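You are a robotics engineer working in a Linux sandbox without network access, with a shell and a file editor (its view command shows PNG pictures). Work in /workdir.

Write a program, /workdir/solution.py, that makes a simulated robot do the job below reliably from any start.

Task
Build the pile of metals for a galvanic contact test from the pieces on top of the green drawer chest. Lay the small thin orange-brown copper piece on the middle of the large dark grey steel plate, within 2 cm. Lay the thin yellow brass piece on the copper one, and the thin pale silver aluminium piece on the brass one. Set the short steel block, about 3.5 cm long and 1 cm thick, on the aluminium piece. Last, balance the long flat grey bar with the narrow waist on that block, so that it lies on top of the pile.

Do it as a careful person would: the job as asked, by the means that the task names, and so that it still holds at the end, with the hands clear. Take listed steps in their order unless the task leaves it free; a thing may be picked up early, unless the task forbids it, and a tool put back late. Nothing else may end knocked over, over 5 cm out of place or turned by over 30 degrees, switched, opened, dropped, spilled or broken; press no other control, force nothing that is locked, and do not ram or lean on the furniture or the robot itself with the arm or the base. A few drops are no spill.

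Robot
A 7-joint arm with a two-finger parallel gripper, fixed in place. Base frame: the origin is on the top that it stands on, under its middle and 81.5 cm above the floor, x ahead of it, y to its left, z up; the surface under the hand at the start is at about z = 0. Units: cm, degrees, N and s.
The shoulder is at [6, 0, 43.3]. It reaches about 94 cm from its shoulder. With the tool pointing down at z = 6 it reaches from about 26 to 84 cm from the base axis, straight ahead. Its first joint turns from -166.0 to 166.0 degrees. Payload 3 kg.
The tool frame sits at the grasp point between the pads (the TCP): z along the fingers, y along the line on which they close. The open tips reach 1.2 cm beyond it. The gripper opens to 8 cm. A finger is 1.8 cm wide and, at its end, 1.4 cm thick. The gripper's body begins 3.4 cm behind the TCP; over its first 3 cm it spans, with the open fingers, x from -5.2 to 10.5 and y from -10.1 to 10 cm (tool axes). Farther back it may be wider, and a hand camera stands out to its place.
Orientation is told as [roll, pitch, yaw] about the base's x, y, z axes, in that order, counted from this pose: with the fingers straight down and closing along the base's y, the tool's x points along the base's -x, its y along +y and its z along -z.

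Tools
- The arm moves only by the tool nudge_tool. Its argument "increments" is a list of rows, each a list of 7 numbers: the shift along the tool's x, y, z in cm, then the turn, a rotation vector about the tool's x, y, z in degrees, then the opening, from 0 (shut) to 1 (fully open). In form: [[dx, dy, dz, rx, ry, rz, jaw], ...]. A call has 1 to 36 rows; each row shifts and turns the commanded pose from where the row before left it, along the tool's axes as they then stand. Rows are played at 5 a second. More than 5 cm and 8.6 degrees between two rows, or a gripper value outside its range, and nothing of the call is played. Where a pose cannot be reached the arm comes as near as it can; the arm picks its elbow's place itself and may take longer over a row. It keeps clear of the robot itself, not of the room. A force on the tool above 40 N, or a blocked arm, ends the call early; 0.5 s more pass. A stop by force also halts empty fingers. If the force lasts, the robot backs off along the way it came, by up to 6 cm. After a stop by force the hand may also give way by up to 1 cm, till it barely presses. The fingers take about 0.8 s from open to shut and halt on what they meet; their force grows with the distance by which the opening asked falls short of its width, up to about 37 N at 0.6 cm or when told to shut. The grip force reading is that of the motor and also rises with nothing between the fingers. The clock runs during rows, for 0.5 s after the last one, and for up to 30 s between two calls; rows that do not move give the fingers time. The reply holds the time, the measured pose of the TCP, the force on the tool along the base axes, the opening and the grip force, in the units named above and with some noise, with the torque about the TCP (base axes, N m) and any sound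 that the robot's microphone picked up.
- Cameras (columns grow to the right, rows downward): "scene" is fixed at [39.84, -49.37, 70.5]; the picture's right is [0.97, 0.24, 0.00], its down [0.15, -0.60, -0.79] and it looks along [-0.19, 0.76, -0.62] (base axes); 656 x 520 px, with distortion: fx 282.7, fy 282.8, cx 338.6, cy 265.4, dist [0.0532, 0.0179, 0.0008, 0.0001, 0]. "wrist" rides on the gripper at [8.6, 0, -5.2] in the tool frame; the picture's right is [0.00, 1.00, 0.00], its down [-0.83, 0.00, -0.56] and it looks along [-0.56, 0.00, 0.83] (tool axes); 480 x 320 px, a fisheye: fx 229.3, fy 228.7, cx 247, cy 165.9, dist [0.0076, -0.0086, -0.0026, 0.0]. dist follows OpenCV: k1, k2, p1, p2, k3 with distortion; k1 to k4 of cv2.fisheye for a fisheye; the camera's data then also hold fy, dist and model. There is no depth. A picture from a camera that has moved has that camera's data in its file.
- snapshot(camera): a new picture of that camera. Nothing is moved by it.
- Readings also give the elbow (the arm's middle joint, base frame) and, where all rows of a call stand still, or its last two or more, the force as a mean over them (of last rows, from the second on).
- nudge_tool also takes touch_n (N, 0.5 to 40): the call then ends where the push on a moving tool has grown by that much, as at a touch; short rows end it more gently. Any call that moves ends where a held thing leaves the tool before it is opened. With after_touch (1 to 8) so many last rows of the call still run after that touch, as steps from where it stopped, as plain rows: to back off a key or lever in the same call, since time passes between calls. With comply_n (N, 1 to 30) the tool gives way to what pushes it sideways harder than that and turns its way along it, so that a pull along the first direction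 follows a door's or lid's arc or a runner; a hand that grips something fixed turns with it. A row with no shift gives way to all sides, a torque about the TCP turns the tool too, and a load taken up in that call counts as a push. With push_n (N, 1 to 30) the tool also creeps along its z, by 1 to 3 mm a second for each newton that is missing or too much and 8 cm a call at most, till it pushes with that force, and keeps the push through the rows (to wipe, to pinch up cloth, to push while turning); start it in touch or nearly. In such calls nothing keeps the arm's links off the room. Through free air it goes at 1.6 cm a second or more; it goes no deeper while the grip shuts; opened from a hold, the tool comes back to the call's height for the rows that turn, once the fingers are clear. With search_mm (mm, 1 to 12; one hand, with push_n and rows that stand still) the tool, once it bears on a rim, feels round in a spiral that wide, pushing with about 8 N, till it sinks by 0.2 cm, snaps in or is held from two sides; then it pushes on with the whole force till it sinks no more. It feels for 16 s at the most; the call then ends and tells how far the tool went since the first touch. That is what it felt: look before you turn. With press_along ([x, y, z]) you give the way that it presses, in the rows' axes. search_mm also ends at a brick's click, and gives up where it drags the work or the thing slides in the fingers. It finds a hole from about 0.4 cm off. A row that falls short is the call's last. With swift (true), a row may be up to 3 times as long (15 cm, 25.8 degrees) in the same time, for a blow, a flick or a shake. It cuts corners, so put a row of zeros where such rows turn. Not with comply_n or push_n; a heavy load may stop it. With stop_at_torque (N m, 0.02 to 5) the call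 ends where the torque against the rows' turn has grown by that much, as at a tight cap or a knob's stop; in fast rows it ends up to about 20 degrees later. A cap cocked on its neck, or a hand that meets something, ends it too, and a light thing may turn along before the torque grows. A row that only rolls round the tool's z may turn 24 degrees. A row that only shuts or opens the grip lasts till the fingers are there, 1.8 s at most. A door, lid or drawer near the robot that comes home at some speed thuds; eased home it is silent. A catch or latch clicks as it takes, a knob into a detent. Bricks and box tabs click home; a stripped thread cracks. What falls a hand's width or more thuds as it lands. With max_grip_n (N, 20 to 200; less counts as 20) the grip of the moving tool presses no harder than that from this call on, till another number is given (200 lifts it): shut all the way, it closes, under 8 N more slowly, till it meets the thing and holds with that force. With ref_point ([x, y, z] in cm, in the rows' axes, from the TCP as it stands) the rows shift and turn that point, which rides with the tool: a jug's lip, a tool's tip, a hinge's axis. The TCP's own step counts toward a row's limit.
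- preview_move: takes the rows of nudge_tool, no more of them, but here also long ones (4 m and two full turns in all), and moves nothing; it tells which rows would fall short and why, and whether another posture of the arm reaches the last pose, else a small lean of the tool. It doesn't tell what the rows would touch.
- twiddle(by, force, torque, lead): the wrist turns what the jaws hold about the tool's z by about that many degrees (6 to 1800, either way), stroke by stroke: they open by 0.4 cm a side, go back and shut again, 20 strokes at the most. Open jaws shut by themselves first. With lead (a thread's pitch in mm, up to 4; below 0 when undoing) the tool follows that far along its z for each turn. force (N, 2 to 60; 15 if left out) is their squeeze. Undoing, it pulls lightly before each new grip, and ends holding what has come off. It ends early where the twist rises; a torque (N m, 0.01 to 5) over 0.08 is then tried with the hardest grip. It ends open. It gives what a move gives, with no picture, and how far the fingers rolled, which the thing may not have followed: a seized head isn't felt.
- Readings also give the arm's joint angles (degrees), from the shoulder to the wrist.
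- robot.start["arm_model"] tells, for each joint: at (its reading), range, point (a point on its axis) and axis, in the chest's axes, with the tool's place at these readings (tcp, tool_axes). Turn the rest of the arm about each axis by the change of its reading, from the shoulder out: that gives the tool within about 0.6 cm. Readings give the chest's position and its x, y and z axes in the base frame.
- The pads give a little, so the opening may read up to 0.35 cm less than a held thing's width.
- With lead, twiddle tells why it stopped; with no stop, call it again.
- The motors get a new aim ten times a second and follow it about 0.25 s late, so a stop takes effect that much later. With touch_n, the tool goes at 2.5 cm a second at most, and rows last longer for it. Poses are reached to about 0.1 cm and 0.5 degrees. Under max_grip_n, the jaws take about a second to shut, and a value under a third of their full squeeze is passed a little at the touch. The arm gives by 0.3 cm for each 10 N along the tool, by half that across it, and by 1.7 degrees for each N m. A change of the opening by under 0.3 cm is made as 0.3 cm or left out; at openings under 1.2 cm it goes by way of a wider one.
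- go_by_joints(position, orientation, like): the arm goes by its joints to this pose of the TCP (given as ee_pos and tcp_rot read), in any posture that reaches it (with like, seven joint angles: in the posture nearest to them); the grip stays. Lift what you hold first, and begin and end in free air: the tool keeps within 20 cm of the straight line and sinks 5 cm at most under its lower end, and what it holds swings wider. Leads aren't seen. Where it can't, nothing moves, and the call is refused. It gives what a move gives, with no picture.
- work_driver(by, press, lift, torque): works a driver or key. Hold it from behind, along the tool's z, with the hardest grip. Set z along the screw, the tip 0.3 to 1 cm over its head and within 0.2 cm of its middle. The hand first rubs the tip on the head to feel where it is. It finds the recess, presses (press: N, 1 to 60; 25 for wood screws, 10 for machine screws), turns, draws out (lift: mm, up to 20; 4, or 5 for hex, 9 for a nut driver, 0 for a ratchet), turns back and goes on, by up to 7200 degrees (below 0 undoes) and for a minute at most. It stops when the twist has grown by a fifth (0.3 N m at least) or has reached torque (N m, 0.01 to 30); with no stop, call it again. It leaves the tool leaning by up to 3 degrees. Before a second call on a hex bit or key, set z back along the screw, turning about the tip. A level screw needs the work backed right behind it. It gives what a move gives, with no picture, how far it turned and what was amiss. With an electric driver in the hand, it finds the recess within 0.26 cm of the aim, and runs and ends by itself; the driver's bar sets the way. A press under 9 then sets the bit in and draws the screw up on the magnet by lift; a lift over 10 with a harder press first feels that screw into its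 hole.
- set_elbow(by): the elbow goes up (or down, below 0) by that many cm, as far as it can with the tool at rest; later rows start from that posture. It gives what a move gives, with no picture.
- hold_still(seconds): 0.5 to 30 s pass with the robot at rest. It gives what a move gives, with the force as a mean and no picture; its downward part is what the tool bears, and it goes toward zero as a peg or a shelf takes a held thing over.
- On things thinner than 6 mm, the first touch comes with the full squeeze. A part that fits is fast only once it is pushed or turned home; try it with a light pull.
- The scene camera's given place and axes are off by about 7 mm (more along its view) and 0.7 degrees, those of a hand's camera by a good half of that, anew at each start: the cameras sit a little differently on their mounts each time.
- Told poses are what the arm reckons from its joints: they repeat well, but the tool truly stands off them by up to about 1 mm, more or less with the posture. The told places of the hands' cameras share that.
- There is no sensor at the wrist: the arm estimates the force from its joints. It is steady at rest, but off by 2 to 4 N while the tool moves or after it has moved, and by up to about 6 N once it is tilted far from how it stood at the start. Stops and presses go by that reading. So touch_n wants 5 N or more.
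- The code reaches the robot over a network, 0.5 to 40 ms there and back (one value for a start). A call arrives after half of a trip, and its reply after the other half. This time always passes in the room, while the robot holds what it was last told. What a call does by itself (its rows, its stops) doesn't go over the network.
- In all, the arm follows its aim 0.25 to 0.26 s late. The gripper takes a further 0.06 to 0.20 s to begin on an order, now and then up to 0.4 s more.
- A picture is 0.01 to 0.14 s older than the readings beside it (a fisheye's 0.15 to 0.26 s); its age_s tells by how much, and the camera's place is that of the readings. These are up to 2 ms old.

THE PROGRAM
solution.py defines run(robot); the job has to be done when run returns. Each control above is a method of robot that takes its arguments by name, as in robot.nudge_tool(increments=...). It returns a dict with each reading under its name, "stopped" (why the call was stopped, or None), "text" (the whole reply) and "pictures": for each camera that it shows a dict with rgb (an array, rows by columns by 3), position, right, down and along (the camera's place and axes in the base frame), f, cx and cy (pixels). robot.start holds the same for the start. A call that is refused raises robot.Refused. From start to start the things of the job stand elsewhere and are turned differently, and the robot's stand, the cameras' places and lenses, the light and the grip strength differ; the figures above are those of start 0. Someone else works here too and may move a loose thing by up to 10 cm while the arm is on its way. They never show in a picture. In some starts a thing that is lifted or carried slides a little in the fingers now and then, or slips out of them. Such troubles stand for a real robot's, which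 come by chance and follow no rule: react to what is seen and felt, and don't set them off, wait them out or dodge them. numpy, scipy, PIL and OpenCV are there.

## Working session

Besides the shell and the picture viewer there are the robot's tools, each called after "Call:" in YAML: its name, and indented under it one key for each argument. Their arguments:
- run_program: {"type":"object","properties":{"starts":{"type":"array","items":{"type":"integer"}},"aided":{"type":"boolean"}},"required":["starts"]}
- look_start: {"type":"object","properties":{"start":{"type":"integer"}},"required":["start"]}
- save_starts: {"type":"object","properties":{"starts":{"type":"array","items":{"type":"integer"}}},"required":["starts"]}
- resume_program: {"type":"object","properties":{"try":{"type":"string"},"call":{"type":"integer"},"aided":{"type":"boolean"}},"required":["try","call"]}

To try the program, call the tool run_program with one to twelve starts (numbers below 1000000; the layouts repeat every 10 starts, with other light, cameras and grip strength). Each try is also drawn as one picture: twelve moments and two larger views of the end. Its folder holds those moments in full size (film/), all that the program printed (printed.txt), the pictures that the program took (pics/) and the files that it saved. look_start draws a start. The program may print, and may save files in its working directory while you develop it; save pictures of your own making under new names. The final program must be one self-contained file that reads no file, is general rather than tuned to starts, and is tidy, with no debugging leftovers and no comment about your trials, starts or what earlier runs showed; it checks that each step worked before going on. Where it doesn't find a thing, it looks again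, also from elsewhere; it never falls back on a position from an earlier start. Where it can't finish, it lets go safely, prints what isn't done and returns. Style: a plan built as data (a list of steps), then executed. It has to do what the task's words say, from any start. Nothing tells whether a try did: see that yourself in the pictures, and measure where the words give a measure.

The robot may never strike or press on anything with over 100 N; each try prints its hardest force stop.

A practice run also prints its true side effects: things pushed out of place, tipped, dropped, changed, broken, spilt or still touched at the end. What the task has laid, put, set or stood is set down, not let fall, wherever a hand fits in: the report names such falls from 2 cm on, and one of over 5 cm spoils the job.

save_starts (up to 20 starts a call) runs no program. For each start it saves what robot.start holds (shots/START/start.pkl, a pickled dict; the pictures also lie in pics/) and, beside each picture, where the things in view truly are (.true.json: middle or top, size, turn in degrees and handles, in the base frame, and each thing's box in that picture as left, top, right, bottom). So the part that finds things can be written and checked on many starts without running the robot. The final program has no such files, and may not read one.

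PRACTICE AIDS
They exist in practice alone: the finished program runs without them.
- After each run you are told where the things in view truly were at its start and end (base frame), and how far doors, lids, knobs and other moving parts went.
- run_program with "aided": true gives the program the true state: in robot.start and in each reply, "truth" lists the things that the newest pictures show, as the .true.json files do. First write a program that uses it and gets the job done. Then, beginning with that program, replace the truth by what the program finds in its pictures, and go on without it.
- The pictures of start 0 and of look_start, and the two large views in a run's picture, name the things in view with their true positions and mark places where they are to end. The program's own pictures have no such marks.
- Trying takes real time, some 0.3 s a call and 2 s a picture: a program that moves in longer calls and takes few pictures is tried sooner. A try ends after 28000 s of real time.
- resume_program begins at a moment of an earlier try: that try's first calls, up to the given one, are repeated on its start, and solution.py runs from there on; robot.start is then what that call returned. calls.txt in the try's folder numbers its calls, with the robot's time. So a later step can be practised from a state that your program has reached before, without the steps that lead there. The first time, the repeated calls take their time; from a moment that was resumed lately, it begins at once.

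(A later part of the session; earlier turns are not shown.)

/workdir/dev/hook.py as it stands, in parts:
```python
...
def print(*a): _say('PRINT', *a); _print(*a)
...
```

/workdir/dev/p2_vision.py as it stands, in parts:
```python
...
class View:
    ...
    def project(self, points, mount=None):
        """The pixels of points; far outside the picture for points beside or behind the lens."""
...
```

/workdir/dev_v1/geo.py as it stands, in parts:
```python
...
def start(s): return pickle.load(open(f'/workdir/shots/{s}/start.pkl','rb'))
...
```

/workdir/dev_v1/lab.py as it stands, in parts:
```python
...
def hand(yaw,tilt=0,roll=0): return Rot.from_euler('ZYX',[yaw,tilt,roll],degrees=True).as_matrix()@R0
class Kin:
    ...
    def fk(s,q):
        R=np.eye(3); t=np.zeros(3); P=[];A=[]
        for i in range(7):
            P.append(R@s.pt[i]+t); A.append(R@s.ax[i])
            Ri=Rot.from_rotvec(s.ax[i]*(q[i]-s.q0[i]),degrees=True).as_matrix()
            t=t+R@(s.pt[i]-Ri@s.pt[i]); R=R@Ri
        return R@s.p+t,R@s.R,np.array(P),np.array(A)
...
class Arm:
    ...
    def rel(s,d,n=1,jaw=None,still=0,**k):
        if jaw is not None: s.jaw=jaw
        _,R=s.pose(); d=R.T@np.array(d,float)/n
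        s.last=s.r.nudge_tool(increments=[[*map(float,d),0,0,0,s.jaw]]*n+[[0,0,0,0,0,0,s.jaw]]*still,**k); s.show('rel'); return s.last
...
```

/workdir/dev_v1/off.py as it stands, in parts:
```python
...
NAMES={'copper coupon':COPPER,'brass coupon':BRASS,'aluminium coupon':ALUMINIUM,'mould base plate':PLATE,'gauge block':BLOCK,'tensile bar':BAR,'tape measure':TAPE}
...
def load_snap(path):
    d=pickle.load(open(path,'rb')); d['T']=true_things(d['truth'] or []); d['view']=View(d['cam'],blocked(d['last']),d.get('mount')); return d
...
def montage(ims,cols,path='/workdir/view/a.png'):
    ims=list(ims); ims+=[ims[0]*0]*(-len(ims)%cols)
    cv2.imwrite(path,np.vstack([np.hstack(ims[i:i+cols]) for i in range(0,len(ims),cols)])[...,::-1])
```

```bash
cd /workdir/dev; cat > t6.py <<'EOF'
from lab import *
import geo
d=geo.start(7); K=Kin(d); print(K.lim.tolist())
for q in ([-30,35,6,153,22,-9,-90],[-46,37,15,138,48,9,42]):
    q=np.array(q,float); p0,R0_,_,_=K.fk(q); print(p0)
    for it in range(41):
        pp,RR,P,A=K.fk(q); J=np.vstack([np.cross(A,pp-P).T,30*A.T]); n=np.linalg.svd(J)[2][-1]; n*=np.sign(n[6])
        if it%4==0: print(q.round(0),n.round(2),np.linalg.svd(J)[1][-1].round(1), P[3].round(1))
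        e=np.r_[p0-pp,30*Rot.from_matrix(R0_@RR.T).as_rotvec()]
        q+=3*n+np.degrees(np.linalg.pinv(J)@e)
EOF
python t6.py; grep -h go_by -B1 ../runs/0{09,10,11}_start*/log.txt | head -0
```

```text
[[-164.0, 164.0], [-99.0, 99.0], [-164.0, 164.0], [6.0, 174.0], [-164.0, 164.0], [-33.0, 179.0], [-209.0, 119.0]]
[ 37.79077976 -17.25980336   4.7490527 ]
[-30.  35.   6. 153.  22.  -9. -90.] [ 0.03 -0.02 -0.18  0.06 -0.75 -0.01  0.63] 7.9 [ 27.9 -11.7  64.5]
[-30.  35.   4. 154.  13.  -9. -82.] [ 0.04 -0.01 -0.2   0.04 -0.75 -0.    0.62] 8.8 [ 27.8 -11.8  64.5]
[-29.  35.   1. 154.   4.  -9. -75.] [ 0.05 -0.   -0.21  0.01 -0.75 -0.    0.62] 9.4 [ 27.8 -11.9  64.6]
[-28.  35.  -1. 154.  -5.  -9. -68.] [ 0.05  0.   -0.21 -0.01 -0.75  0.    0.62] 9.3 [ 27.7 -12.   64.6]
[-28.  35.  -4. 154. -14.  -9. -60.] [ 0.04  0.01 -0.2  -0.04 -0.75  0.    0.63] 8.7 [ 27.7 -12.1  64.5]
[-28.  35.  -6. 153. -23.  -9. -53.] [ 0.03  0.02 -0.18 -0.06 -0.75  0.01  0.63] 7.8 [ 27.7 -12.2  64.5]
[-27.  35.  -8. 152. -32.  -9. -45.] [ 0.01  0.02 -0.15 -0.09 -0.75  0.01  0.64] 6.8 [ 27.6 -12.4  64.4]
[-27.  36. -10. 151. -41.  -9. -37.] [-0.01  0.03 -0.12 -0.11 -0.75  0.02  0.64] 5.7 [ 27.6 -12.7  64.3]
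[-28.  36. -11. 149. -50.  -8. -29.] [-0.05  0.03 -0.07 -0.13 -0.74  0.03  0.65] 4.7 [ 27.6 -13.   64.1]
[-28.  36. -11. 148. -59.  -8. -22.] [-0.1   0.03  0.01 -0.14 -0.74  0.06  0.65] 3.7 [ 27.4 -13.4  64. ]
[-30.  37. -10. 146. -68.  -7. -14.] [-0.21  0.02  0.13 -0.15 -0.72  0.11  0.62] 2.8 [ 27.2 -14.   63.9]
[ 43.04383588 -22.58868378   5.16291931]
[-46.  37.  15. 138.  48.   9.  42.] [-0.44  0.05  0.34  0.09 -0.65 -0.19  0.47] 6.9 [ 25.2 -16.8  63.7]
[-51.  38.  18. 139.  40.   7.  48.] [-0.36  0.05  0.24  0.09 -0.71 -0.14  0.53] 7.6 [ 24.1 -18.1  63.6]
[-55.  38.  21. 140.  31.   6.  55.] [-0.3   0.05  0.16  0.08 -0.74 -0.1   0.57] 8.5 [ 23.2 -19.2  63.4]
[-58.  39.  22. 141.  22.   5.  62.] [-0.25  0.05  0.1   0.06 -0.76 -0.07  0.58] 9.6 [ 22.3 -20.2  63.1]
[-61.  39.  23. 141.  13.   4.  69.] [-0.22  0.05  0.06  0.03 -0.77 -0.04  0.59] 10.7 [ 21.5 -21.   62.9]
[-63.  40.  24. 142.   4.   4.  76.] [-0.2   0.05  0.04  0.01 -0.77 -0.01  0.6 ] 11.4 [ 20.7 -21.8  62.6]
[-66.  41.  24. 142.  -6.   4.  83.] [-0.19  0.06  0.03 -0.02 -0.77  0.02  0.6 ] 11.3 [ 20.  -22.6  62.3]
[-68.  42.  25. 141. -15.   4.  90.] [-0.2   0.07  0.04 -0.04 -0.77  0.04  0.6 ] 10.6 [ 19.2 -23.3  62. ]
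[-70.  42.  25. 141. -24.   5.  97.] [-0.22  0.09  0.07 -0.06 -0.76  0.07  0.59] 9.7 [ 18.3 -24.1  61.6]
[-73.  44.  27. 140. -33.   6. 104.] [-0.25  0.11  0.11 -0.08 -0.75  0.11  0.57] 8.8 [ 17.4 -24.9  61.1]
[-76.  45.  28. 139. -42.   7. 111.] [-0.29  0.14  0.17 -0.1  -0.73  0.16  0.54] 8.1 [ 16.2 -25.8  60.5]
```

```bash
cd /workdir/dev; cat > sw.py <<'EOF'
import re,glob,sys,numpy as np
pat=re.compile(r'^(\d+) (\w+) \d+ (?:touch)? (\[.*?\]) (\[.*?\]) F \[.*?\] w ([\d.]+) [\d.-]+ (\[.*?\]) wall ([\d.-]+)')
for f in sorted(sum([glob.glob(f'/workdir/runs/{r}_start*/log.txt') for r in sys.argv[1:]],[])):
    prev=None; last=None
    for l in open(f):
        m=pat.match(l)
        if not m: continue
        cur=(eval(m[3]),eval(m[4]),np.array(eval(m[6])))
        if m[2]=='go_by' and prev and np.linalg.norm(np.subtract(cur[0],prev[0]))<.15 and abs(cur[1][2]-prev[1][2])<1:
            s='%s -> d %s'%(prev[2].tolist(),(cur[2]-prev[2]).tolist())
            if s!=last: print(f.split('/')[3],m[1],np.round(cur[0]).tolist(),m[5],s,m[7])
            last=s
        prev=cur
EOF
python sw.py 009 010 011 | cut -c1-150 | awk 'NR%2==0' | head -70
```

```text
009_start0 194 [14.0, 34.0, 5.0] 2.38 [84, 33, -7, 152, -14, 3, -18] -> d [-6, 0, 2, -2, -18, 1, 14] 7.2
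009_start0 596 [18.0, 35.0, 5.0] 0.0 [45, 36, 24, 148, 49, 2, -149] -> d [-5, 1, 3, 2, -15, -2, 12] 9.3
009_start3 200 [45.0, 9.0, 24.0] 7.99 [41, -4, -28, 157, -4, 26, 32] -> d [-23, 1, 23, -1, 4, 0, -2] 15.7
009_start4 270 [41.0, 17.0, 5.0] 2.39 [8, 36, 16, 149, 19, -4, -114] -> d [-2, 0, -2, 1, -23, 0, 18] 6.7
009_start4 282 [44.0, 21.0, 6.0] 4.48 [8, 37, 13, 144, -18, 0, -66] -> d [-4, 1, 1, -2, -19, 1, 15] 8.6
009_start4 298 [27.0, 22.0, 13.0] 8.0 [44, 13, -3, 169, -19, -2, -44] -> d [-6, 0, 1, -1, -17, 1, 12] 5.2
009_start4 356 [49.0, 14.0, 5.0] 1.12 [27, 38, -3, 138, 26, 5, -77] -> d [-6, 0, 2, 1, -17, -1, 13] 5.0
009_start4 361 [48.0, 18.0, 5.0] 1.12 [24, 38, 0, 138, -1, 4, -33] -> d [-6, 0, 2, -1, -18, 1, 14] 6.2
010_start5 32 [11.0, 27.0, 11.0] 7.99 [102, 24, -36, 165, -71, -15, -112] -> d [5, 2, -5, -1, -6, -2, 7] 5.9
010_start5 41 [11.0, 27.0, 13.0] 7.99 [107, 23, -42, 158, -105, -16, -77] -> d [-8, -1, 9, -3, -14, 2, 14] 8.4
010_start5 43 [11.0, 27.0, 13.0] 7.99 [94, 22, -26, 151, -133, -13, -47] -> d [-4, 0, 7, -2, -12, 0, 14] 8.4
010_start5 45 [11.0, 27.0, 13.0] 7.99 [90, 22, -20, 149, -145, -13, -33] -> d [0, 0, 1, 0, 0, 0, 0] 8.4
010_start5 47 [11.0, 27.0, 13.0] 7.99 [90, 22, -19, 149, -145, -12, -33] -> d [0, 0, 0, 0, 0, 0, 0] 8.3
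010_start5 57 [11.0, 27.0, 13.0] 7.99 [90, 22, -19, 149, -144, -12, -33] -> d [0, 0, 0, 0, 0, 0, 0] 8.3
010_start5 61 [11.0, 27.0, 13.0] 7.99 [89, 22, -19, 149, -144, -12, -33] -> d [0, 0, 0, 0, 0, 0, -1] 8.3
010_start5 65 [11.0, 27.0, 13.0] 7.99 [89, 22, -19, 149, -144, -12, -34] -> d [0, 0, 1, 0, 0, 0, 0] 8.4
010_start5 98 [10.0, 26.0, 13.0] 7.99 [89, 22, -18, 149, -144, -12, -34] -> d [0, 0, 0, 0, 0, 1, 0] 8.4
010_start5 100 [10.0, 26.0, 13.0] 7.99 [89, 22, -18, 149, -144, -12, -34] -> d [0, 0, 0, 0, 0, 1, 0] 8.4
010_start5 102 [10.0, 26.0, 13.0] 7.99 [89, 22, -18, 149, -144, -12, -34] -> d [0, 0, 0, 0, 0, 1, 0] 8.4
010_start5 104 [10.0, 26.0, 13.0] 7.99 [89, 22, -18, 149, -144, -11, -34] -> d [0, 0, 0, 0, 0, -1, 0] 8.4
010_start5 106 [10.0, 26.0, 13.0] 7.99 [89, 22, -18, 149, -144, -11, -34] -> d [0, 0, 0, 0, 0, -1, 0] 8.4
010_start5 108 [10.0, 26.0, 13.0] 7.99 [89, 22, -18, 149, -144, -11, -34] -> d [0, 0, 0, 0, 1, 0, 0] 8.4
010_start5 111 [10.0, 26.0, 13.0] 7.99 [89, 22, -18, 149, -143, -11, -34] -> d [-1, 0, 0, 0, 0, 0, 0] 8.4
010_start5 114 [10.0, 26.0, 13.0] 7.99 [88, 22, -18, 149, -143, -11, -34] -> d [0, 0, 0, 0, 0, 0, -1] 8.4
010_start5 134 [10.0, 26.0, 12.0] 7.99 [88, 22, -18, 149, -143, -11, -35] -> d [0, 1, 0, 0, 0, 0, 0] 8.4
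010_start6 402 [45.0, 4.0, 24.0] 7.97 [15, -4, -9, 158, -2, 26, 8] -> d [-9, 0, 9, 0, 2, 0, -1] 14.3
010_start7 58 [41.0, -21.0, 5.0] 2.38 [-28, 35, 1, 147, 18, -2, -7] -> d [-3, 0, -1, 0, -19, 0, 15] 5.9
010_start7 134 [38.0, -25.0, 5.0] 2.38 [-22, 37, -4, 142, 58, 3, -46] -> d [-8, -1, 5, 3, -18, -4, 14] 5.2
010_start7 136 [38.0, -25.0, 5.0] 2.38 [-35, 36, 1, 146, 22, -2, -17] -> d [-3, -1, -1, 1, -19, -1, 15] 9.0
010_start7 212 [34.0, -23.0, 5.0] 1.1 [-29, 36, 3, 145, 74, -2, -64] -> d [-7, -1, 5, 3, -15, -4, 12] 5.5
010_start7 217 [38.0, -25.0, 5.0] 1.1 [-31, 36, 1, 145, 40, -1, -32] -> d [-4, -1, 1, 2, -15, -1, 13] 6.5
010_start7 232 [35.0, -29.0, 24.0] 7.97 [-32, -2, -14, 155, -2, 27, -6] -> d [0, 0, 0, 0, 0, 0, 0] 13.5
011_start1 210 [53.0, 17.0, 6.0] 3.44 [-5, 41, 22, 134, 20, 1, -89] -> d [-4, 1, 1, 1, -18, -1, 15] 7.3
011_start1 348 [56.0, 4.0, 24.0] 7.96 [-17, 12, 21, 136, -8, 32, -170] -> d [17, -1, -17, 0, 6, 1, -4] 14.4
011_start6 219 [56.0, 4.0, 24.0] 7.99 [1, 11, 4, 136, -1, 32, -4] -> d [4, 0, -4, 0, 1, 0, -1] 14.1
011_start7 58 [32.0, -18.0, 5.0] 2.38 [-43, 35, 13, 159, 29, -15, -51] -> d [3, 0, -5, 1, -13, 1, 11] 7.2
011_start7 62 [36.0, -15.0, 5.0] 2.38 [-30, 34, 6, 157, 17, -12, -23] -> d [0, 0, 0, 0, 0, 0, 0] 3.5
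011_start7 69 [38.0, -18.0, 5.0] 2.38 [-29, 34, 4, 152, 21, -7, -18] -> d [-1, 0, -2, 0, -13, 0, 10] 4.6
011_start7 135 [37.0, -18.0, 5.0] 2.38 [-30, 35, 6, 153, 22, -9, -90] -> d [0, 0, 0, 0, 0, 0, 0] 3.1
011_start7 213 [37.0, -15.0, 5.0] 2.38 [-25, 34, 0, 156, 2, -10, -69] -> d [0, 1, 0, 0, 0, 0, 0] 3.9
011_start7 215 [37.0, -15.0, 5.0] 2.38 [-25, 35, 0, 156, 2, -10, -69] -> d [0, 0, 0, 0, 0, -1, 0] 3.9
011_start7 295 [37.0, -15.0, 5.0] 2.38 [-27, 35, 1, 156, 2, -11, -70] -> d [0, 0, 0, 0, 0, 0, 0] 4.6
011_start7 378 [37.0, -15.0, 5.0] 2.38 [-27, 34, 1, 156, 0, -11, -69] -> d [0, 1, -1, 0, 0, 0, 0] 4.6
011_start7 449 [37.0, -15.0, 5.0] 2.38 [-27, 34, 2, 156, 4, -11, -72] -> d [0, 0, 0, 0, 0, 0, 0] 4.4
011_start7 451 [37.0, -15.0, 5.0] 2.38 [-27, 35, 2, 156, 4, -11, -71] -> d [0, 0, 0, 0, 0, 0, 0] 4.4
011_start7 537 [37.0, -15.0, 5.0] 2.38 [-26, 34, 0, 156, 1, -10, -69] -> d [0, 1, 0, 0, 0, 0, 0] 4.3
011_start7 616 [37.0, -15.0, 5.0] 2.38 [-26, 35, 0, 156, 2, -11, -70] -> d [0, -1, 0, 0, 0, 0, 0] 4.3
011_start7 618 [37.0, -15.0, 5.0] 2.38 [-26, 34, 0, 156, 2, -11, -70] -> d [0, 0, 0, 0, -1, 0, 0] 4.3
011_start7 620 [37.0, -15.0, 5.0] 2.38 [-26, 35, 0, 156, 1, -11, -70] -> d [0, 0, 0, 0, 0, 0, 0] 4.3
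011_start7 689 [37.0, -15.0, 5.0] 2.38 [-26, 35, 1, 156, 1, -11, -70] -> d [0, 0, 0, 0, 0, 0, 0] 4.4
011_start7 773 [37.0, -15.0, 5.0] 2.38 [-25, 34, 0, 156, 0, -11, -68] -> d [0, 0, 0, 0, 0, 0, 0] 4.1
011_start7 777 [37.0, -15.0, 5.0] 2.38 [-25, 35, 0, 156, 0, -11, -68] -> d [0, 0, 0, 0, 0, 0, 0] 4.0
011_start7 855 [37.0, -15.0, 5.0] 2.38 [-26, 35, 1, 156, 3, -11, -71] -> d [0, 0, 0, 0, 0, 0, 0] 4.3
011_start7 928 [37.0, -15.0, 5.0] 2.38 [-27, 34, 1, 156, 1, -11, -70] -> d [0, 0, 0, 0, 0, 0, 0] 4.5
011_start7 932 [37.0, -15.0, 5.0] 2.38 [-27, 35, 1, 156, 1, -11, -70] -> d [0, 0, 0, 0, 0, 0, 0] 4.5
011_start7 1014 [37.0, -15.0, 5.0] 2.38 [-27, 34, 2, 156, 5, -10, -72] -> d [0, 1, 0, 0, 0, 0, 0] 4.3
011_start7 1113 [43.0, -37.0, 24.0] 7.97 [-89, 18, 43, 133, -21, 35, -173] -> d [43, -5, -43, 0, 21, -1, -15] 13.4
011_start8 305 [37.0, 43.0, 24.0] 8.0 [20, 16, 33, 132, -16, 35, -160] -> d [31, -2, -30, 0, 15, -1, -10] 15.0
```

```bash
cd /workdir/dev; cat lab.py > ../solution.py; cat >> ../solution.py <<'EOF'
def run(robot):
    a=Arm(robot); K=a.kin; a.jaw=0.
    def null(q,d):
        q=np.array(q,float); p0,R0_,_,_=K.fk(q); tgt=q[6]+d
        while abs(q[6]-tgt)>1:
            pp,RR,P,A=K.fk(q); J=np.vstack([np.cross(A,pp-P).T,30*A.T]); n=np.linalg.svd(J)[2][-1]; n*=np.sign(n[6])*np.sign(d)
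            e=np.r_[p0-pp,30*Rot.from_matrix(R0_@RR.T).as_rotvec()]; q+=1.5*n+np.degrees(np.linalg.pinv(J)@e)
        return q
    def go(d):
        l=a.last; like=null(l['joint angles'],d)
        try:
            a.last=robot.go_by_joints(position=l['ee_pos'],orientation=l['tcp_rot'],like=[*map(float,like)]); print(d,like.round(0),'->',np.round(a.last['joint angles']),a.last['ee_pos'])
        except robot.Refused as e: print('refused',e)
    go(8); print(a.last['text'][:600]); go(18); go(30); go(-10)
    for by in (3,3,-.5,-.5,3):
        a.last=robot.set_elbow(by=by); print('elbow',by,np.round(a.last['joint angles']),a.last['ee_pos'],a.last['elbow'])
    print(a.last['text'][:600])
    go(18)
EOF
```

```text
(no output)
```

Call:
resume_program:
  try: "011_start7"
  call: 134
  aided: true

```text
start 7: the program ran to its end; ended at 178 s after 10 calls; force stops 0; side effects: aluminium coupon is still touched; picture: runs/012_start7/film.png
truly, at the start (base frame, cm): copper coupon middle [50.6, -56.1, 0.2], turned -135.0 degrees; mould base plate middle [40.7, -20.8, 0.4], turned 142.0 degrees; brass coupon middle [5.2, -21.8, 0.2], turned -145.0 degrees; aluminium coupon middle [14.7, -34.6, 0.2], turned -140.0 degrees; gauge block middle [33.7, -32.0, 0.5], turned 169.0 degrees; tensile bar middle [54.8, -40.3, 0.2], turned 147.0 degrees; tape measure middle [44.8, -37.6, 3.3], turned 150.0 degrees; specimen archive drawer A2 middle [39.4, -46.3, -11.1], slid to 0.0 (shut 0.0, open 33.5)
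truly, at the end (base frame, cm): copper coupon middle [40.7, -20.8, 1.0], turned 142.0 degrees; mould base plate middle [40.7, -20.8, 0.4], turned 142.0 degrees; brass coupon middle [43.3, -22.4, 1.2], turned 150.0 degrees; aluminium coupon middle [37.2, -17.8, 3.5], turned -138.0 degrees; gauge block middle [33.7, -32.0, 0.5], turned 169.0 degrees; tensile bar middle [54.8, -40.3, 0.2], turned 147.0 degrees; tape measure middle [44.8, -37.6, 3.3], turned 150.0 degrees; specimen archive drawer A2 middle [39.4, -46.3, -11.1], slid to 0.0 (shut 0.0, open 33.5); specimen archive drawer A1 middle [4.6, -11.5, -11.1], slid to 0.0 (shut 0.0, open 33.5); specimen archive drawer A4 middle [39.4, -46.3, -22.5], slid to 0.0 (shut 0.0, open 33.5); specimen archive drawer A3 middle [4.6, -11.5, -22.5], slid to 0.0 (shut 0.0, open 33.5)
truly, parts that move: specimen archive drawer A2 slides from 0 (shut) to 335 (open) mm: 0 at the start, 0 to 0 on the way, 0 at the end; specimen archive drawer A1 slides from 0 (shut) to 335 (open) mm: 0 at the start, 0 to 0 on the way, 0 at the end; specimen archive drawer A4 slides from 0 (shut) to 335 (open) mm: 0 at the start, 0 to 0 on the way, 0 at the end; specimen archive drawer A6 slides from 0 (shut) to 335 (open) mm: 0 at the start, 0 to 0 on the way, 0 at the end; specimen archive drawer A3 slides from 0 (shut) to 335 (open) mm: 0 at the start, 0 to 0 on the way, 0 at the end; specimen archive drawer A5 slides from 0 (shut) to 335 (open) mm: 0 at the start, 0 to 0 on the way, 0 at the end
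8 [-30.  35.   3. 154.  13.  -9. -82.] -> [-31.  35.   6. 153.  22.  -9. -90.] [37.34, -17.79, 4.77]
clock: 169.1
ee_pos: [37.34, -17.79, 4.77]
tcp_rot: [-0.3, 0.0, 41.9]
contact_force: [0.1, -0.8, 2.8]
wrist_torque: [0.08, 0.02, -0.13]
width: 2.38
grip_force: 43.9
joint angles: [-30.6, 34.8, 5.7, 153.1, 22.4, -8.7, -89.9]
elbow: [27.8, -11.91, 64.6]
chest position: [0.0, -0.0, 43.3]
chest axes: [[1.0, 0.0, 0.0], [0.0, 1.0, 0.0], [0.0, 0.0, 1.0]]
18 [-30.  35.   0. 154.   1.  -9. -72.] -> [-31.  35.   6. 153.  22.  -9. -90.] [37.32, -17.82, 4.75]
30 [-29.  35.  -4. 154. -14.  -9. -60.] -> [-30.  35.   2. 154.   8.  -9. -78.] [37.27, -17.78, 4.73]
-10 [-30.  35.   5. 153.  20.  -9. -88.] -> [-30.  35.   2. 154.   8.  -9. -78.] [37.29, -17.79, 4.74]
elbow 3 [-30.  35.   2. 154.   8.  -9. -78.] [37.29, -17.79, 4.73] [27.6, -12.09, 64.6]
elbow 3 [-30.  35.   2. 154.   8.  -9. -78.] [37.29, -17.79, 4.73] [27.6, -12.09, 64.6]
elbow -0.5 [-30.  35.   2. 154.   8.  -9. -78.] [37.29, -17.79, 4.73] [27.6, -12.09, 64.6]
elbow -0.5 [-30.  35.   2. 154.   8.  -9. -78.] [37.29, -17.79, 4.73] [27.6, -12.09, 64.6]
elbow 3 [-30.  35.   2. 154.   8.  -9. -78.] [37.29, -17.79, 4.73] [27.6, -12.09, 64.6]
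clock: 177.0
ee_pos: [37.29, -17.79, 4.73]
tcp_rot: [-0.3, 0.0, 41.9]
contact_force: [3.0, -2.7, 1.7]
wrist_torque: [0.46, 0.29, -0.02]
width: 2.38
grip_force: 43.7
joint angles: [-29.8, 34.7, 2.0, 153.9, 8.2, -9.0, -78.2]
elbow: [27.6, -12.09, 64.6]
out of reach, approached as far as the arm can: row 1
chest position: [0.0, -0.0, 43.3]
chest axes: [[1.0, 0.0, 0.0], [0.0, 1.0, 0.0], [0.0, 0.0, 1.0]]
18 [-29.  35.  -4. 154. -13.  -9. -60.] -> [-30.  35.   2. 154.   8.  -9. -78.] [37.26, -17.78, 4.72]
```

```bash
cd /workdir/dev; cat lab.py > ../solution.py; cat >> ../solution.py <<'EOF'
def run(robot):
    a=Arm(robot); K=a.kin; a.jaw=0.
    def go(d):
        l=a.last; like=np.add(l['joint angles'],(0,0,0,0,-d,0,d))
        try:
            a.last=robot.go_by_joints(position=l['ee_pos'],orientation=l['tcp_rot'],like=[*map(float,like)]); print(d,like.round(0),'->',np.round(a.last['joint angles']),a.last['ee_pos'])
        except robot.Refused as e: print('refused',e)
    print(a.last['joint angles'],a.last['ee_pos'])
    for d in (10,18,27,36): go(d)
    a.rel((1,-1,0),1); a.rel((-1,1,0),1); a.rel((-2,-2,0),2); a.rel((-2,-2,0),2)
    for d in (10,18,-18,-27,-36,-45): go(d)
EOF
```

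```text
(no output)
```

Call:
resume_program:
  try: "011_start7"
  call: 213
  aided: true

```text
start 7: the program ran to its end; ended at 278 s after 14 calls; force stops 0; side effects: aluminium coupon is still touched; picture: runs/013_start7/film.png
truly, at the start (base frame, cm): copper coupon middle [50.6, -56.1, 0.2], turned -135.0 degrees; mould base plate middle [40.7, -20.8, 0.4], turned 142.0 degrees; brass coupon middle [5.2, -21.8, 0.2], turned -145.0 degrees; aluminium coupon middle [14.7, -34.6, 0.2], turned -140.0 degrees; gauge block middle [33.7, -32.0, 0.5], turned 169.0 degrees; tensile bar middle [54.8, -40.3, 0.2], turned 147.0 degrees; tape measure middle [44.8, -37.6, 3.3], turned 150.0 degrees; specimen archive drawer A2 middle [39.4, -46.3, -11.1], slid to 0.0 (shut 0.0, open 33.5)
truly, at the end (base frame, cm): copper coupon middle [40.7, -20.8, 1.0], turned 142.0 degrees; mould base plate middle [40.7, -20.8, 0.4], turned 142.0 degrees; brass coupon middle [43.3, -22.4, 1.2], turned 150.0 degrees; aluminium coupon middle [32.9, -19.1, 3.2], turned -138.0 degrees; gauge block middle [33.7, -32.0, 0.5], turned 169.0 degrees; tensile bar middle [54.8, -40.3, 0.2], turned 147.0 degrees; tape measure middle [44.8, -37.6, 3.3], turned 150.0 degrees; specimen archive drawer A2 middle [39.4, -46.3, -11.1], slid to 0.0 (shut 0.0, open 33.5); specimen archive drawer A1 middle [4.6, -11.5, -11.1], slid to 0.0 (shut 0.0, open 33.5); specimen archive drawer A4 middle [39.4, -46.3, -22.5], slid to 0.0 (shut 0.0, open 33.5); specimen archive drawer A3 middle [4.6, -11.5, -22.5], slid to 0.0 (shut 0.0, open 33.5)
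truly, parts that move: specimen archive drawer A2 slides from 0 (shut) to 335 (open) mm: 0 at the start, 0 to 0 on the way, 0 at the end; specimen archive drawer A1 slides from 0 (shut) to 335 (open) mm: 0 at the start, 0 to 0 on the way, 0 at the end; specimen archive drawer A4 slides from 0 (shut) to 335 (open) mm: 0 at the start, 0 to 0 on the way, 0 at the end; specimen archive drawer A3 slides from 0 (shut) to 335 (open) mm: 0 at the start, 0 to 0 on the way, 0 at the end; specimen archive drawer A5 slides from 0 (shut) to 335 (open) mm: 0 at the start, 0 to 0 on the way, 0 at the end
[-25.3, 34.6, 0.2, 156.1, 2.0, -10.5, -69.1] [37.03, -15.03, 4.63]
10 [-25.  35.   0. 156.  -8. -10. -59.] -> [-25.  35.   0. 156.   2. -10. -69.] [37.04, -15.03, 4.63]
18 [-25.  35.   0. 156. -16. -10. -51.] -> [-25.  35.   0. 156.   2. -10. -69.] [37.04, -15.03, 4.62]
27 [-25.  35.   0. 156. -25. -10. -42.] -> [-25.  35.   0. 156.   2. -10. -69.] [37.04, -15.04, 4.6]
36 [-25.  35.   0. 156. -34. -10. -33.] -> [-25.  35.   0. 156.   2. -10. -69.] [37.06, -15.03, 4.58]
rel -> [38.06, -16.01, 4.59] [0.1, 0.3, 41.9] F [0.3, 1.4, 0.5] w 2.38 44.3 [-26, 35, 0, 154, 1, -9, -69] None t 267.5
rel -> [37.0, -15.04, 4.58] [0.0, 0.3, 42.0] F [0.2, 0.5, 1.0] w 2.38 44.1 [-25, 35, 0, 156, 2, -11, -69] None t 268.2
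rel -> [34.98, -17.01, 4.59] [0.1, 0.3, 41.9] F [1.2, 1.1, 0.5] w 2.38 43.9 [-30, 35, -1, 157, -1, -12, -71] None t 269.2
rel -> [33.06, -19.03, 4.58] [0.0, 0.3, 42.0] F [1.2, 1.4, 0.6] w 2.38 44.4 [-34, 35, -2, 158, -4, -13, -74] None t 270.1
10 [-34.  35.  -2. 158. -14. -13. -64.] -> [-34.  35.  -2. 158.  -4. -13. -74.] [33.06, -19.04, 4.58]
18 [-34.  35.  -2. 158. -22. -13. -56.] -> [-31.  35.  -8. 157. -20. -13. -60.] [33.06, -19.06, 4.58]
-18 [-31.  35.  -8. 157.  -2. -13. -78.] -> [-31.  35.  -8. 157. -20. -13. -60.] [33.07, -19.05, 4.55]
-27 [-31.  35.  -8. 157.   7. -13. -87.] -> [-34.  35.  -2. 158.  -3. -13. -74.] [33.07, -19.05, 4.51]
-36 [ -34.   35.   -2.  158.   33.  -13. -110.] -> [-39.  36.  10. 157.  27. -13. -99.] [33.06, -19.02, 4.49]
-45 [ -39.   36.   10.  157.   72.  -13. -144.] -> [ -46.   39.   22.  150.   65.  -15. -135.] [33.08, -19.03, 4.43]
```

```bash
cd /workdir/dev; cat lab.py > ../solution.py; cat >> ../solution.py <<'EOF'
def run(robot):
    a=Arm(robot); K=a.kin; a.jaw=0.
    def go(d):
        l=a.last; like=np.add(l['joint angles'],(0,0,0,0,-d,0,d))
        try:
            a.last=robot.go_by_joints(position=l['ee_pos'],orientation=l['tcp_rot'],like=[*map(float,like)]); return '%d:%d'%(d,a.last['joint angles'][6]-l['joint angles'][6])
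        except robot.Refused as e: return 'refused'
    def trial(ds):
        q=np.round(a.last['joint angles']).astype(int).tolist(); print(np.round(a.last['ee_pos']),q,' '.join(go(d) for d in ds),np.round(a.last['joint angles']).astype(int).tolist())
    trial((18,18,19,20,22,25,30,45,55,65,80))
    for p,yaw in (((37,-15,8),42),((36,-16,4.6),42),((35,-17,4.6),42),((33,-19,4.6),42),((31,-26,4.6),42),((25,-32,4.6),42),((25,-32,4.6),10)):
        a.go(p,hand(yaw),2,quiet=True)
        trial((5,10,14,18,-5,-10,-14,-18))
EOF
```

```text
(no output)
```

Call:
resume_program:
  try: "011_start7"
  call: 213
  aided: true

```text
start 7: the program ran to its end; ended at 335 s after 74 calls; force stops 0; side effects: aluminium coupon is still touched; picture: runs/014_start7/film.png
truly, at the start (base frame, cm): copper coupon middle [50.6, -56.1, 0.2], turned -135.0 degrees; mould base plate middle [40.7, -20.8, 0.4], turned 142.0 degrees; brass coupon middle [5.2, -21.8, 0.2], turned -145.0 degrees; aluminium coupon middle [14.7, -34.6, 0.2], turned -140.0 degrees; gauge block middle [33.7, -32.0, 0.5], turned 169.0 degrees; tensile bar middle [54.8, -40.3, 0.2], turned 147.0 degrees; tape measure middle [44.8, -37.6, 3.3], turned 150.0 degrees; specimen archive drawer A2 middle [39.4, -46.3, -11.1], slid to 0.0 (shut 0.0, open 33.5)
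truly, at the end (base frame, cm): copper coupon middle [40.7, -20.8, 1.0], turned 142.0 degrees; mould base plate middle [40.7, -20.8, 0.4], turned 142.0 degrees; brass coupon middle [43.3, -22.4, 1.2], turned 150.0 degrees; aluminium coupon middle [24.9, -32.0, 3.4], turned -170.0 degrees; gauge block middle [33.7, -32.0, 0.5], turned 169.0 degrees; tensile bar middle [54.8, -40.3, 0.2], turned 147.0 degrees; tape measure middle [44.8, -37.6, 3.3], turned 150.0 degrees; specimen archive drawer A2 middle [39.4, -46.3, -11.1], slid to 0.0 (shut 0.0, open 33.5); specimen archive drawer A1 middle [4.6, -11.5, -11.1], slid to 0.0 (shut 0.0, open 33.5); specimen archive drawer A4 middle [39.4, -46.3, -22.5], slid to 0.0 (shut 0.0, open 33.5); specimen archive drawer A3 middle [4.6, -11.5, -22.5], slid to 0.0 (shut 0.0, open 33.5); specimen archive drawer A6 middle [39.4, -46.3, -33.9], slid to 0.0 (shut 0.0, open 33.5)
truly, parts that move: specimen archive drawer A2 slides from 0 (shut) to 335 (open) mm: 0 at the start, 0 to 0 on the way, 0 at the end; specimen archive drawer A1 slides from 0 (shut) to 335 (open) mm: 0 at the start, 0 to 0 on the way, 0 at the end; specimen archive drawer A4 slides from 0 (shut) to 335 (open) mm: 0 at the start, 0 to 0 on the way, 0 at the end; specimen archive drawer A3 slides from 0 (shut) to 335 (open) mm: 0 at the start, 0 to 0 on the way, 0 at the end; specimen archive drawer A6 slides from 0 (shut) to 335 (open) mm: 0 at the start, 0 to 0 on the way, 0 at the end
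[ 37. -15.   5.] [-25, 35, 0, 156, 2, -10, -69] 18:0 18:0 19:0 20:0 22:0 25:0 30:0 45:0 55:-36 65:27 80:76 [-18, 39, -20, 146, -75, -12, 0]
[ 37. -15.   8.] [-40, 28, 1, 152, -68, 0, -14] 5:0 10:5 14:1 18:3 -5:0 -10:-1 -14:-3 -18:-10 [-34, 28, -4, 153, -60, -2, -20]
[ 36. -16.   5.] [-20, 38, -18, 150, -62, -12, -15] 5:0 10:7 14:10 18:16 -5:-3 -10:-1 -14:-5 -18:-3 [-64, 38, 18, 144, -97, 12, 6]
[ 35. -17.   5.] [-65, 38, 17, 145, -98, 11, 5] 5:0 10:0 14:0 18:0 -5:0 -10:0 -14:0 -18:0 [-66, 38, 18, 145, -99, 12, 5]
[ 33. -19.   5.] [-68, 38, 16, 145, -101, 10, 3] 5:0 10:0 14:0 18:0 -5:0 -10:-3 -14:0 -18:0 [-71, 38, 18, 145, -101, 11, 2]
[ 31. -26.   5.] [-75, 38, 13, 143, -89, 8, -18] 5:0 10:0 14:0 18:0 -5:0 -10:0 -14:0 -18:0 [-83, 39, 20, 143, -91, 13, -18]
[ 25. -32.   5.] [-90, 38, 15, 142, -86, 9, -34] 5:0 10:0 14:0 18:0 -5:0 -10:-1 -14:-4 -18:-12 [-64, 36, -7, 146, -59, -4, -52]
[ 25. -32.   5.] [-62, 36, -7, 149, -44, -6, -33] 5:0 10:5 14:10 18:7 -5:-2 -10:-5 -14:-11 -18:-13 [-60, 36, -6, 150, -32, -6, -44]
```

```bash
cd /workdir/dev
cat > s1.py <<'EOF'
from off import *
def staged(s):
    fs=sorted(glob.glob(f'/workdir/runs/011_start{s}/snap*.pkl'),key=lambda f:int(f.split('snap')[1][:-4]))[-8:]
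    ds=[load_snap(f) for f in fs]; tr={}
    for d in ds: tr.update({t['name']:t for t in d['truth'] if t['name'] in NAMES})
    return ds,tr
if __name__=='__main__':
    ims=[]
    for s in (1,3,6,7,8):
        ds,tr=staged(s); print('==',s)
        for t in tr.values(): print('  ',t['name'],t['centre'],t['yaw'],t['foot_top_z'],{k:v for k,v in t.items() if k not in('name','centre','yaw','foot_top_z','box','size','handles','aabb')})
        P=np.array(tr['mould base plate']['centre'])
        best=sorted(ds,key=lambda d:np.linalg.norm(d['view'].project(P[None])[0]-(247,140)))[:3]
        for d in best:
            u,v=d['view'].project(P[None])[0].astype(int); im=np.pad(d['cam']['rgb'],((100,100),(100,100),(0,0)))[v+100-60:v+100+60,u+100-90:u+100+90]
            ims.append(cv2.resize(im,None,fx=2.6,fy=2.6,interpolation=cv2.INTER_CUBIC))
    montage(ims,3)
EOF
python s1.py | cut -c1-200
```

```text
== 1
   copper coupon [52.6, 16.9, 1.0] -100.0 [0.8, 1.1] {'tilt': 0}
   mould base plate [52.5, 16.8, 0.4] 171.0 [0.0, 0.8] {'tilt': 0}
   brass coupon [52.6, 16.9, 1.2] -100.0 [1.1, 1.4] {'tilt': 0}
   aluminium coupon [53.1, 16.9, 1.5] -99.0 [1.4, 1.7] {'tilt': 0}
   gauge block [53.3, 17.1, 2.2] 94.0 [1.7, 2.7] {'tilt': 0}
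   tensile bar [51.4, 20.3, 1.2] 74.0 [0.3, 2.0] {'tilt': 8}
   tape measure [72.6, -12.7, 3.3] -43.0 [0.0, 6.7] {'tilt': 1}
== 3
   copper coupon [29.6, 9.6, 1.0] -107.0 [0.8, 1.1] {'tilt': 0}
   mould base plate [29.6, 9.7, 0.4] -17.0 [0.0, 0.8] {'tilt': 0}
   brass coupon [29.6, 9.6, 1.3] -106.0 [1.1, 1.4] {'tilt': 0}
   aluminium coupon [29.5, 9.5, 1.5] 74.0 [1.4, 1.7] {'tilt': 0}
   gauge block [29.6, 9.2, 2.2] -108.0 [1.7, 2.7] {'tilt': 0}
   tensile bar [27.6, 12.1, 1.0] 71.0 [0.8, 1.2] {'tilt': 0}
   tape measure [67.0, 27.0, 3.3] 39.0 [0.0, 6.7] {'tilt': 1}
== 6Traceback (most recent call last):
  File "/workdir/dev/s1.py", line 12, in <module>
    P=np.array(tr['mould base plate']['centre'])
               ~~^^^^^^^^^^^^^^^^^^^^
KeyError: 'mould base plate'
```

View /workdir/view/a.png

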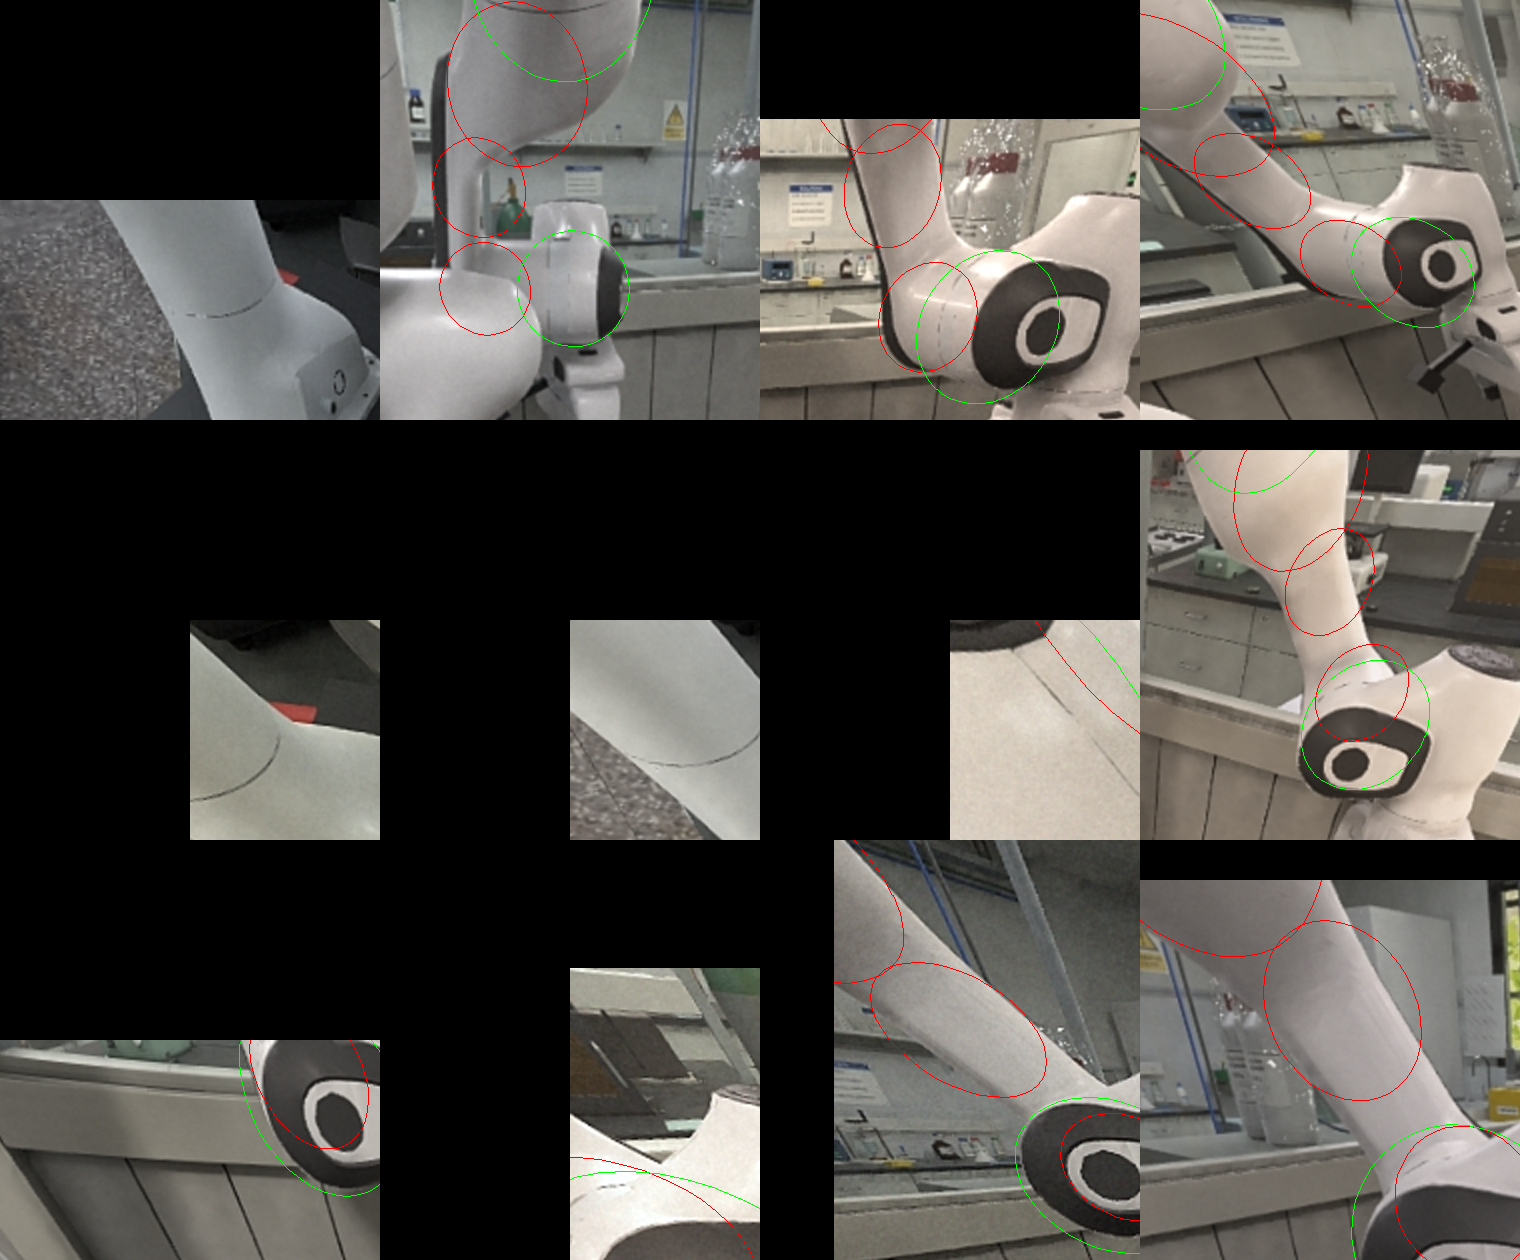

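```bash
cd /workdir/dev; ls ../runs/011_start6 | head -50 | tr '\n' ' '; echo; tail -25 ../runs/011_start6/log.txt | cut -c1-150; grep -n -E "STAGED|PRINT|TRUTH" ../runs/011_start6/log.txt | cut -c1-170 | tail -20
```

```text
calls.txt film film.png log.txt pics printed.txt snap005.pkl snap008.pkl snap011.pkl snap014.pkl snap017.pkl snap020.pkl snap023.pkl snap026.pkl snap034.pkl snap055.pkl snap061.pkl snap067.pkl snap070.pkl snap073.pkl snap077.pkl snap080.pkl snap083.pkl snap091.pkl snap111.pkl snap117.pkl snap122.pkl snap128.pkl snap134.pkl snap138.pkl snap144.pkl snap150.pkl snap158.pkl snap183.pkl snap203.pkl snap227.pkl snap253.pkl snap259.pkl snap265.pkl snap268.pkl snap274.pkl snap279.pkl snap285.pkl snap288.pkl solution.py 
263 nudge 3  [65.44, 4.15, 23.97] [-0.1, -0.1, -0.2] F [1.7, 0.0, 0.1] w 7.97 0.0 [-6, 24, 11, 117, -7, 40, 9] wall 14.8  t 322.8  
265 snapshot
266 nudge 6  [45.07, 4.14, 24.02] [0.3, -0.1, -0.2] F [1.4, 0.6, 0.3] w 7.97 0.0 [-7, -4, 14, 158, 3, 26, 4] wall 14.1  t 325.8  
268 snapshot
269 nudge 4  [45.01, 2.19, 24.06] [0.0, 0.2, 22.6] F [0.8, 1.0, 0.3] w 7.97 0.0 [-7, -4, 10, 158, 2, 27, -21] wall 15.6  t 328.2  
270 nudge 3  [45.11, 0.22, 24.02] [0.1, 0.1, 44.8] F [0.3, 0.8, 0.2] w 7.97 0.2 [-7, -4, 7, 158, 1, 27, -45] wall 17.3  t 329.3  
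271 nudge 4  [44.91, -1.84, 24.04] [-0.4, -0.2, 67.5] F [2.0, -0.2, 0.2] w 7.97 0.1 [-6, -5, 4, 158, 1, 26, -71] wall 18.8  t 330.8  
272 nudge 3  [45.04, -3.81, 24.0] [0.0, 0.0, 90.1] F [2.1, 0.6, 1.0] w 7.97 0.0 [-6, -4, 1, 158, 0, 26, -96] wall 20.5  t 331.9  
274 snapshot
275 nudge 3  [56.4, -2.77, 23.9] [0.4, 0.0, 89.9] F [-0.9, 0.5, 0.6] w 7.97 0.0 [-5, 11, 2, 136, -1, 33, -92] wall 19.9  t 334.1  
276 nudge 2  [62.06, -2.3, 24.05] [0.1, 0.2, 89.8] F [0.3, -0.3, 0.3] w 7.97 0.1 [-4, 18, 2, 125, -2, 37, -91] wall 19.5  t 335.0  
277 nudge 2  [67.77, -1.76, 24.0] [-0.3, 0.1, 90.4] F [-0.5, 0.2, -1.2] w 7.97 0.0 [-4, 26, 2, 112, -2, 41, -91] wall 19.2  t 335.9  
279 snapshot
280 nudge 3  [66.07, -0.29, 24.07] [0.0, 0.0, 112.9] F [1.0, -0.4, 1.2] w 7.97 0.1 [-7, 24, 7, 116, -4, 40, -110] wall 18.3  t 338.1  
281 nudge 3  [64.29, 1.22, 23.97] [0.0, 0.1, 134.7] F [0.9, -1.1, 0.8] w 7.97 0.1 [-10, 22, 11, 120, -7, 38, -129] wall 17.2  t 339.4  
282 nudge 4  [62.65, 2.71, 24.09] [-0.3, 0.0, 157.6] F [1.5, -0.1, 0.4] w 7.97 0.2 [-13, 20, 16, 124, -8, 37, -149] wall 16.3  t 340.8  
283 nudge 3  [60.93, 4.21, 23.94] [0.1, -0.2, -179.8] F [1.2, -0.6, -0.3] w 7.97 0.1 [-16, 18, 20, 127, -11, 36, -168] wall 15.2  t 341.9  
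285 snapshot
286 nudge 5  [42.71, 4.19, 23.98] [-0.1, 0.3, 180.0] F [1.6, -1.1, 0.6] w 7.97 0.0 [-16, -8, 24, 162, 8, 26, -179] wall 13.6  t 344.5  
288 snapshot
289 nudge 2  [47.3, 4.14, 23.98] [0.0, -0.1, 180.0] F [0.7, -1.0, 0.7] w 7.97 0.1 [-18, -1, 24, 154, 1, 28, -175] wall 14.2  t 346.5  
290 nudge 2  [51.81, 4.26, 24.01] [0.0, -0.1, 180.0] F [-0.4, 0.1, 0.2] w 7.97 0.0 [-18, 6, 23, 145, -4, 30, -172] wall 14.6  t 347.4  
291 nudge 2  [56.38, 4.19, 24.02] [0.0, -0.2, 180.0] F [-0.6, -0.2, 1.2] w 7.97 0.0 [-17, 12, 21, 136, -8, 33, -170] wall 15.1  t 348.4  
292 go_by 0  [56.37, 4.24, 23.99] [-0.1, 0.0, 180.0] F [1.8, -0.7, -0.2] w 7.97 0.1 [1, 11, 4, 136, -1, 32, -174] wall 14.2  t 349.7  
293 nudge 2  [56.36, 4.23, 25.04] [0.0, 0.1, 180.0] F [1.3, -1.0, 0.0] w 7.97 0.1 [1, 10, 4, 136, -1, 34, -174] wall 14.2  t 350.6  
57:PRINT stopped in row 5: the held thing left the tool; the commanded pose is now the measured one
120:   TRUTH moved copper (69.00 -8.00 y-109.0 z0.00) -> copper (68.90 -7.90 y-109.0 z0.00) [0.0, 0.3]
125:PRINT stopped in row 3: the held thing left the tool; the commanded pose is now the measured one
202:   TRUTH moved copper (50.60 -4.80 y-166.0 z0.45) -> copper (50.70 -4.80 y-171.0 z0.45) [0.0, 1.2]
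205:   TRUTH moved copper (50.70 -4.80 y-171.0 z0.45) -> copper (50.70 -4.90 y-175.0 z0.45) [0.0, 1.2]
207:   TRUTH moved copper (50.70 -4.90 y-175.0 z0.45) -> copper (50.80 -4.90 y-177.0 z0.45) [0.0, 1.2]
227:   TRUTH moved brass p(25.70 2.40 y-34.0 z0.00) -> brass p(25.70 2.50 y-34.0 z0.00) [0.0, 0.3]
287:STAGED
```

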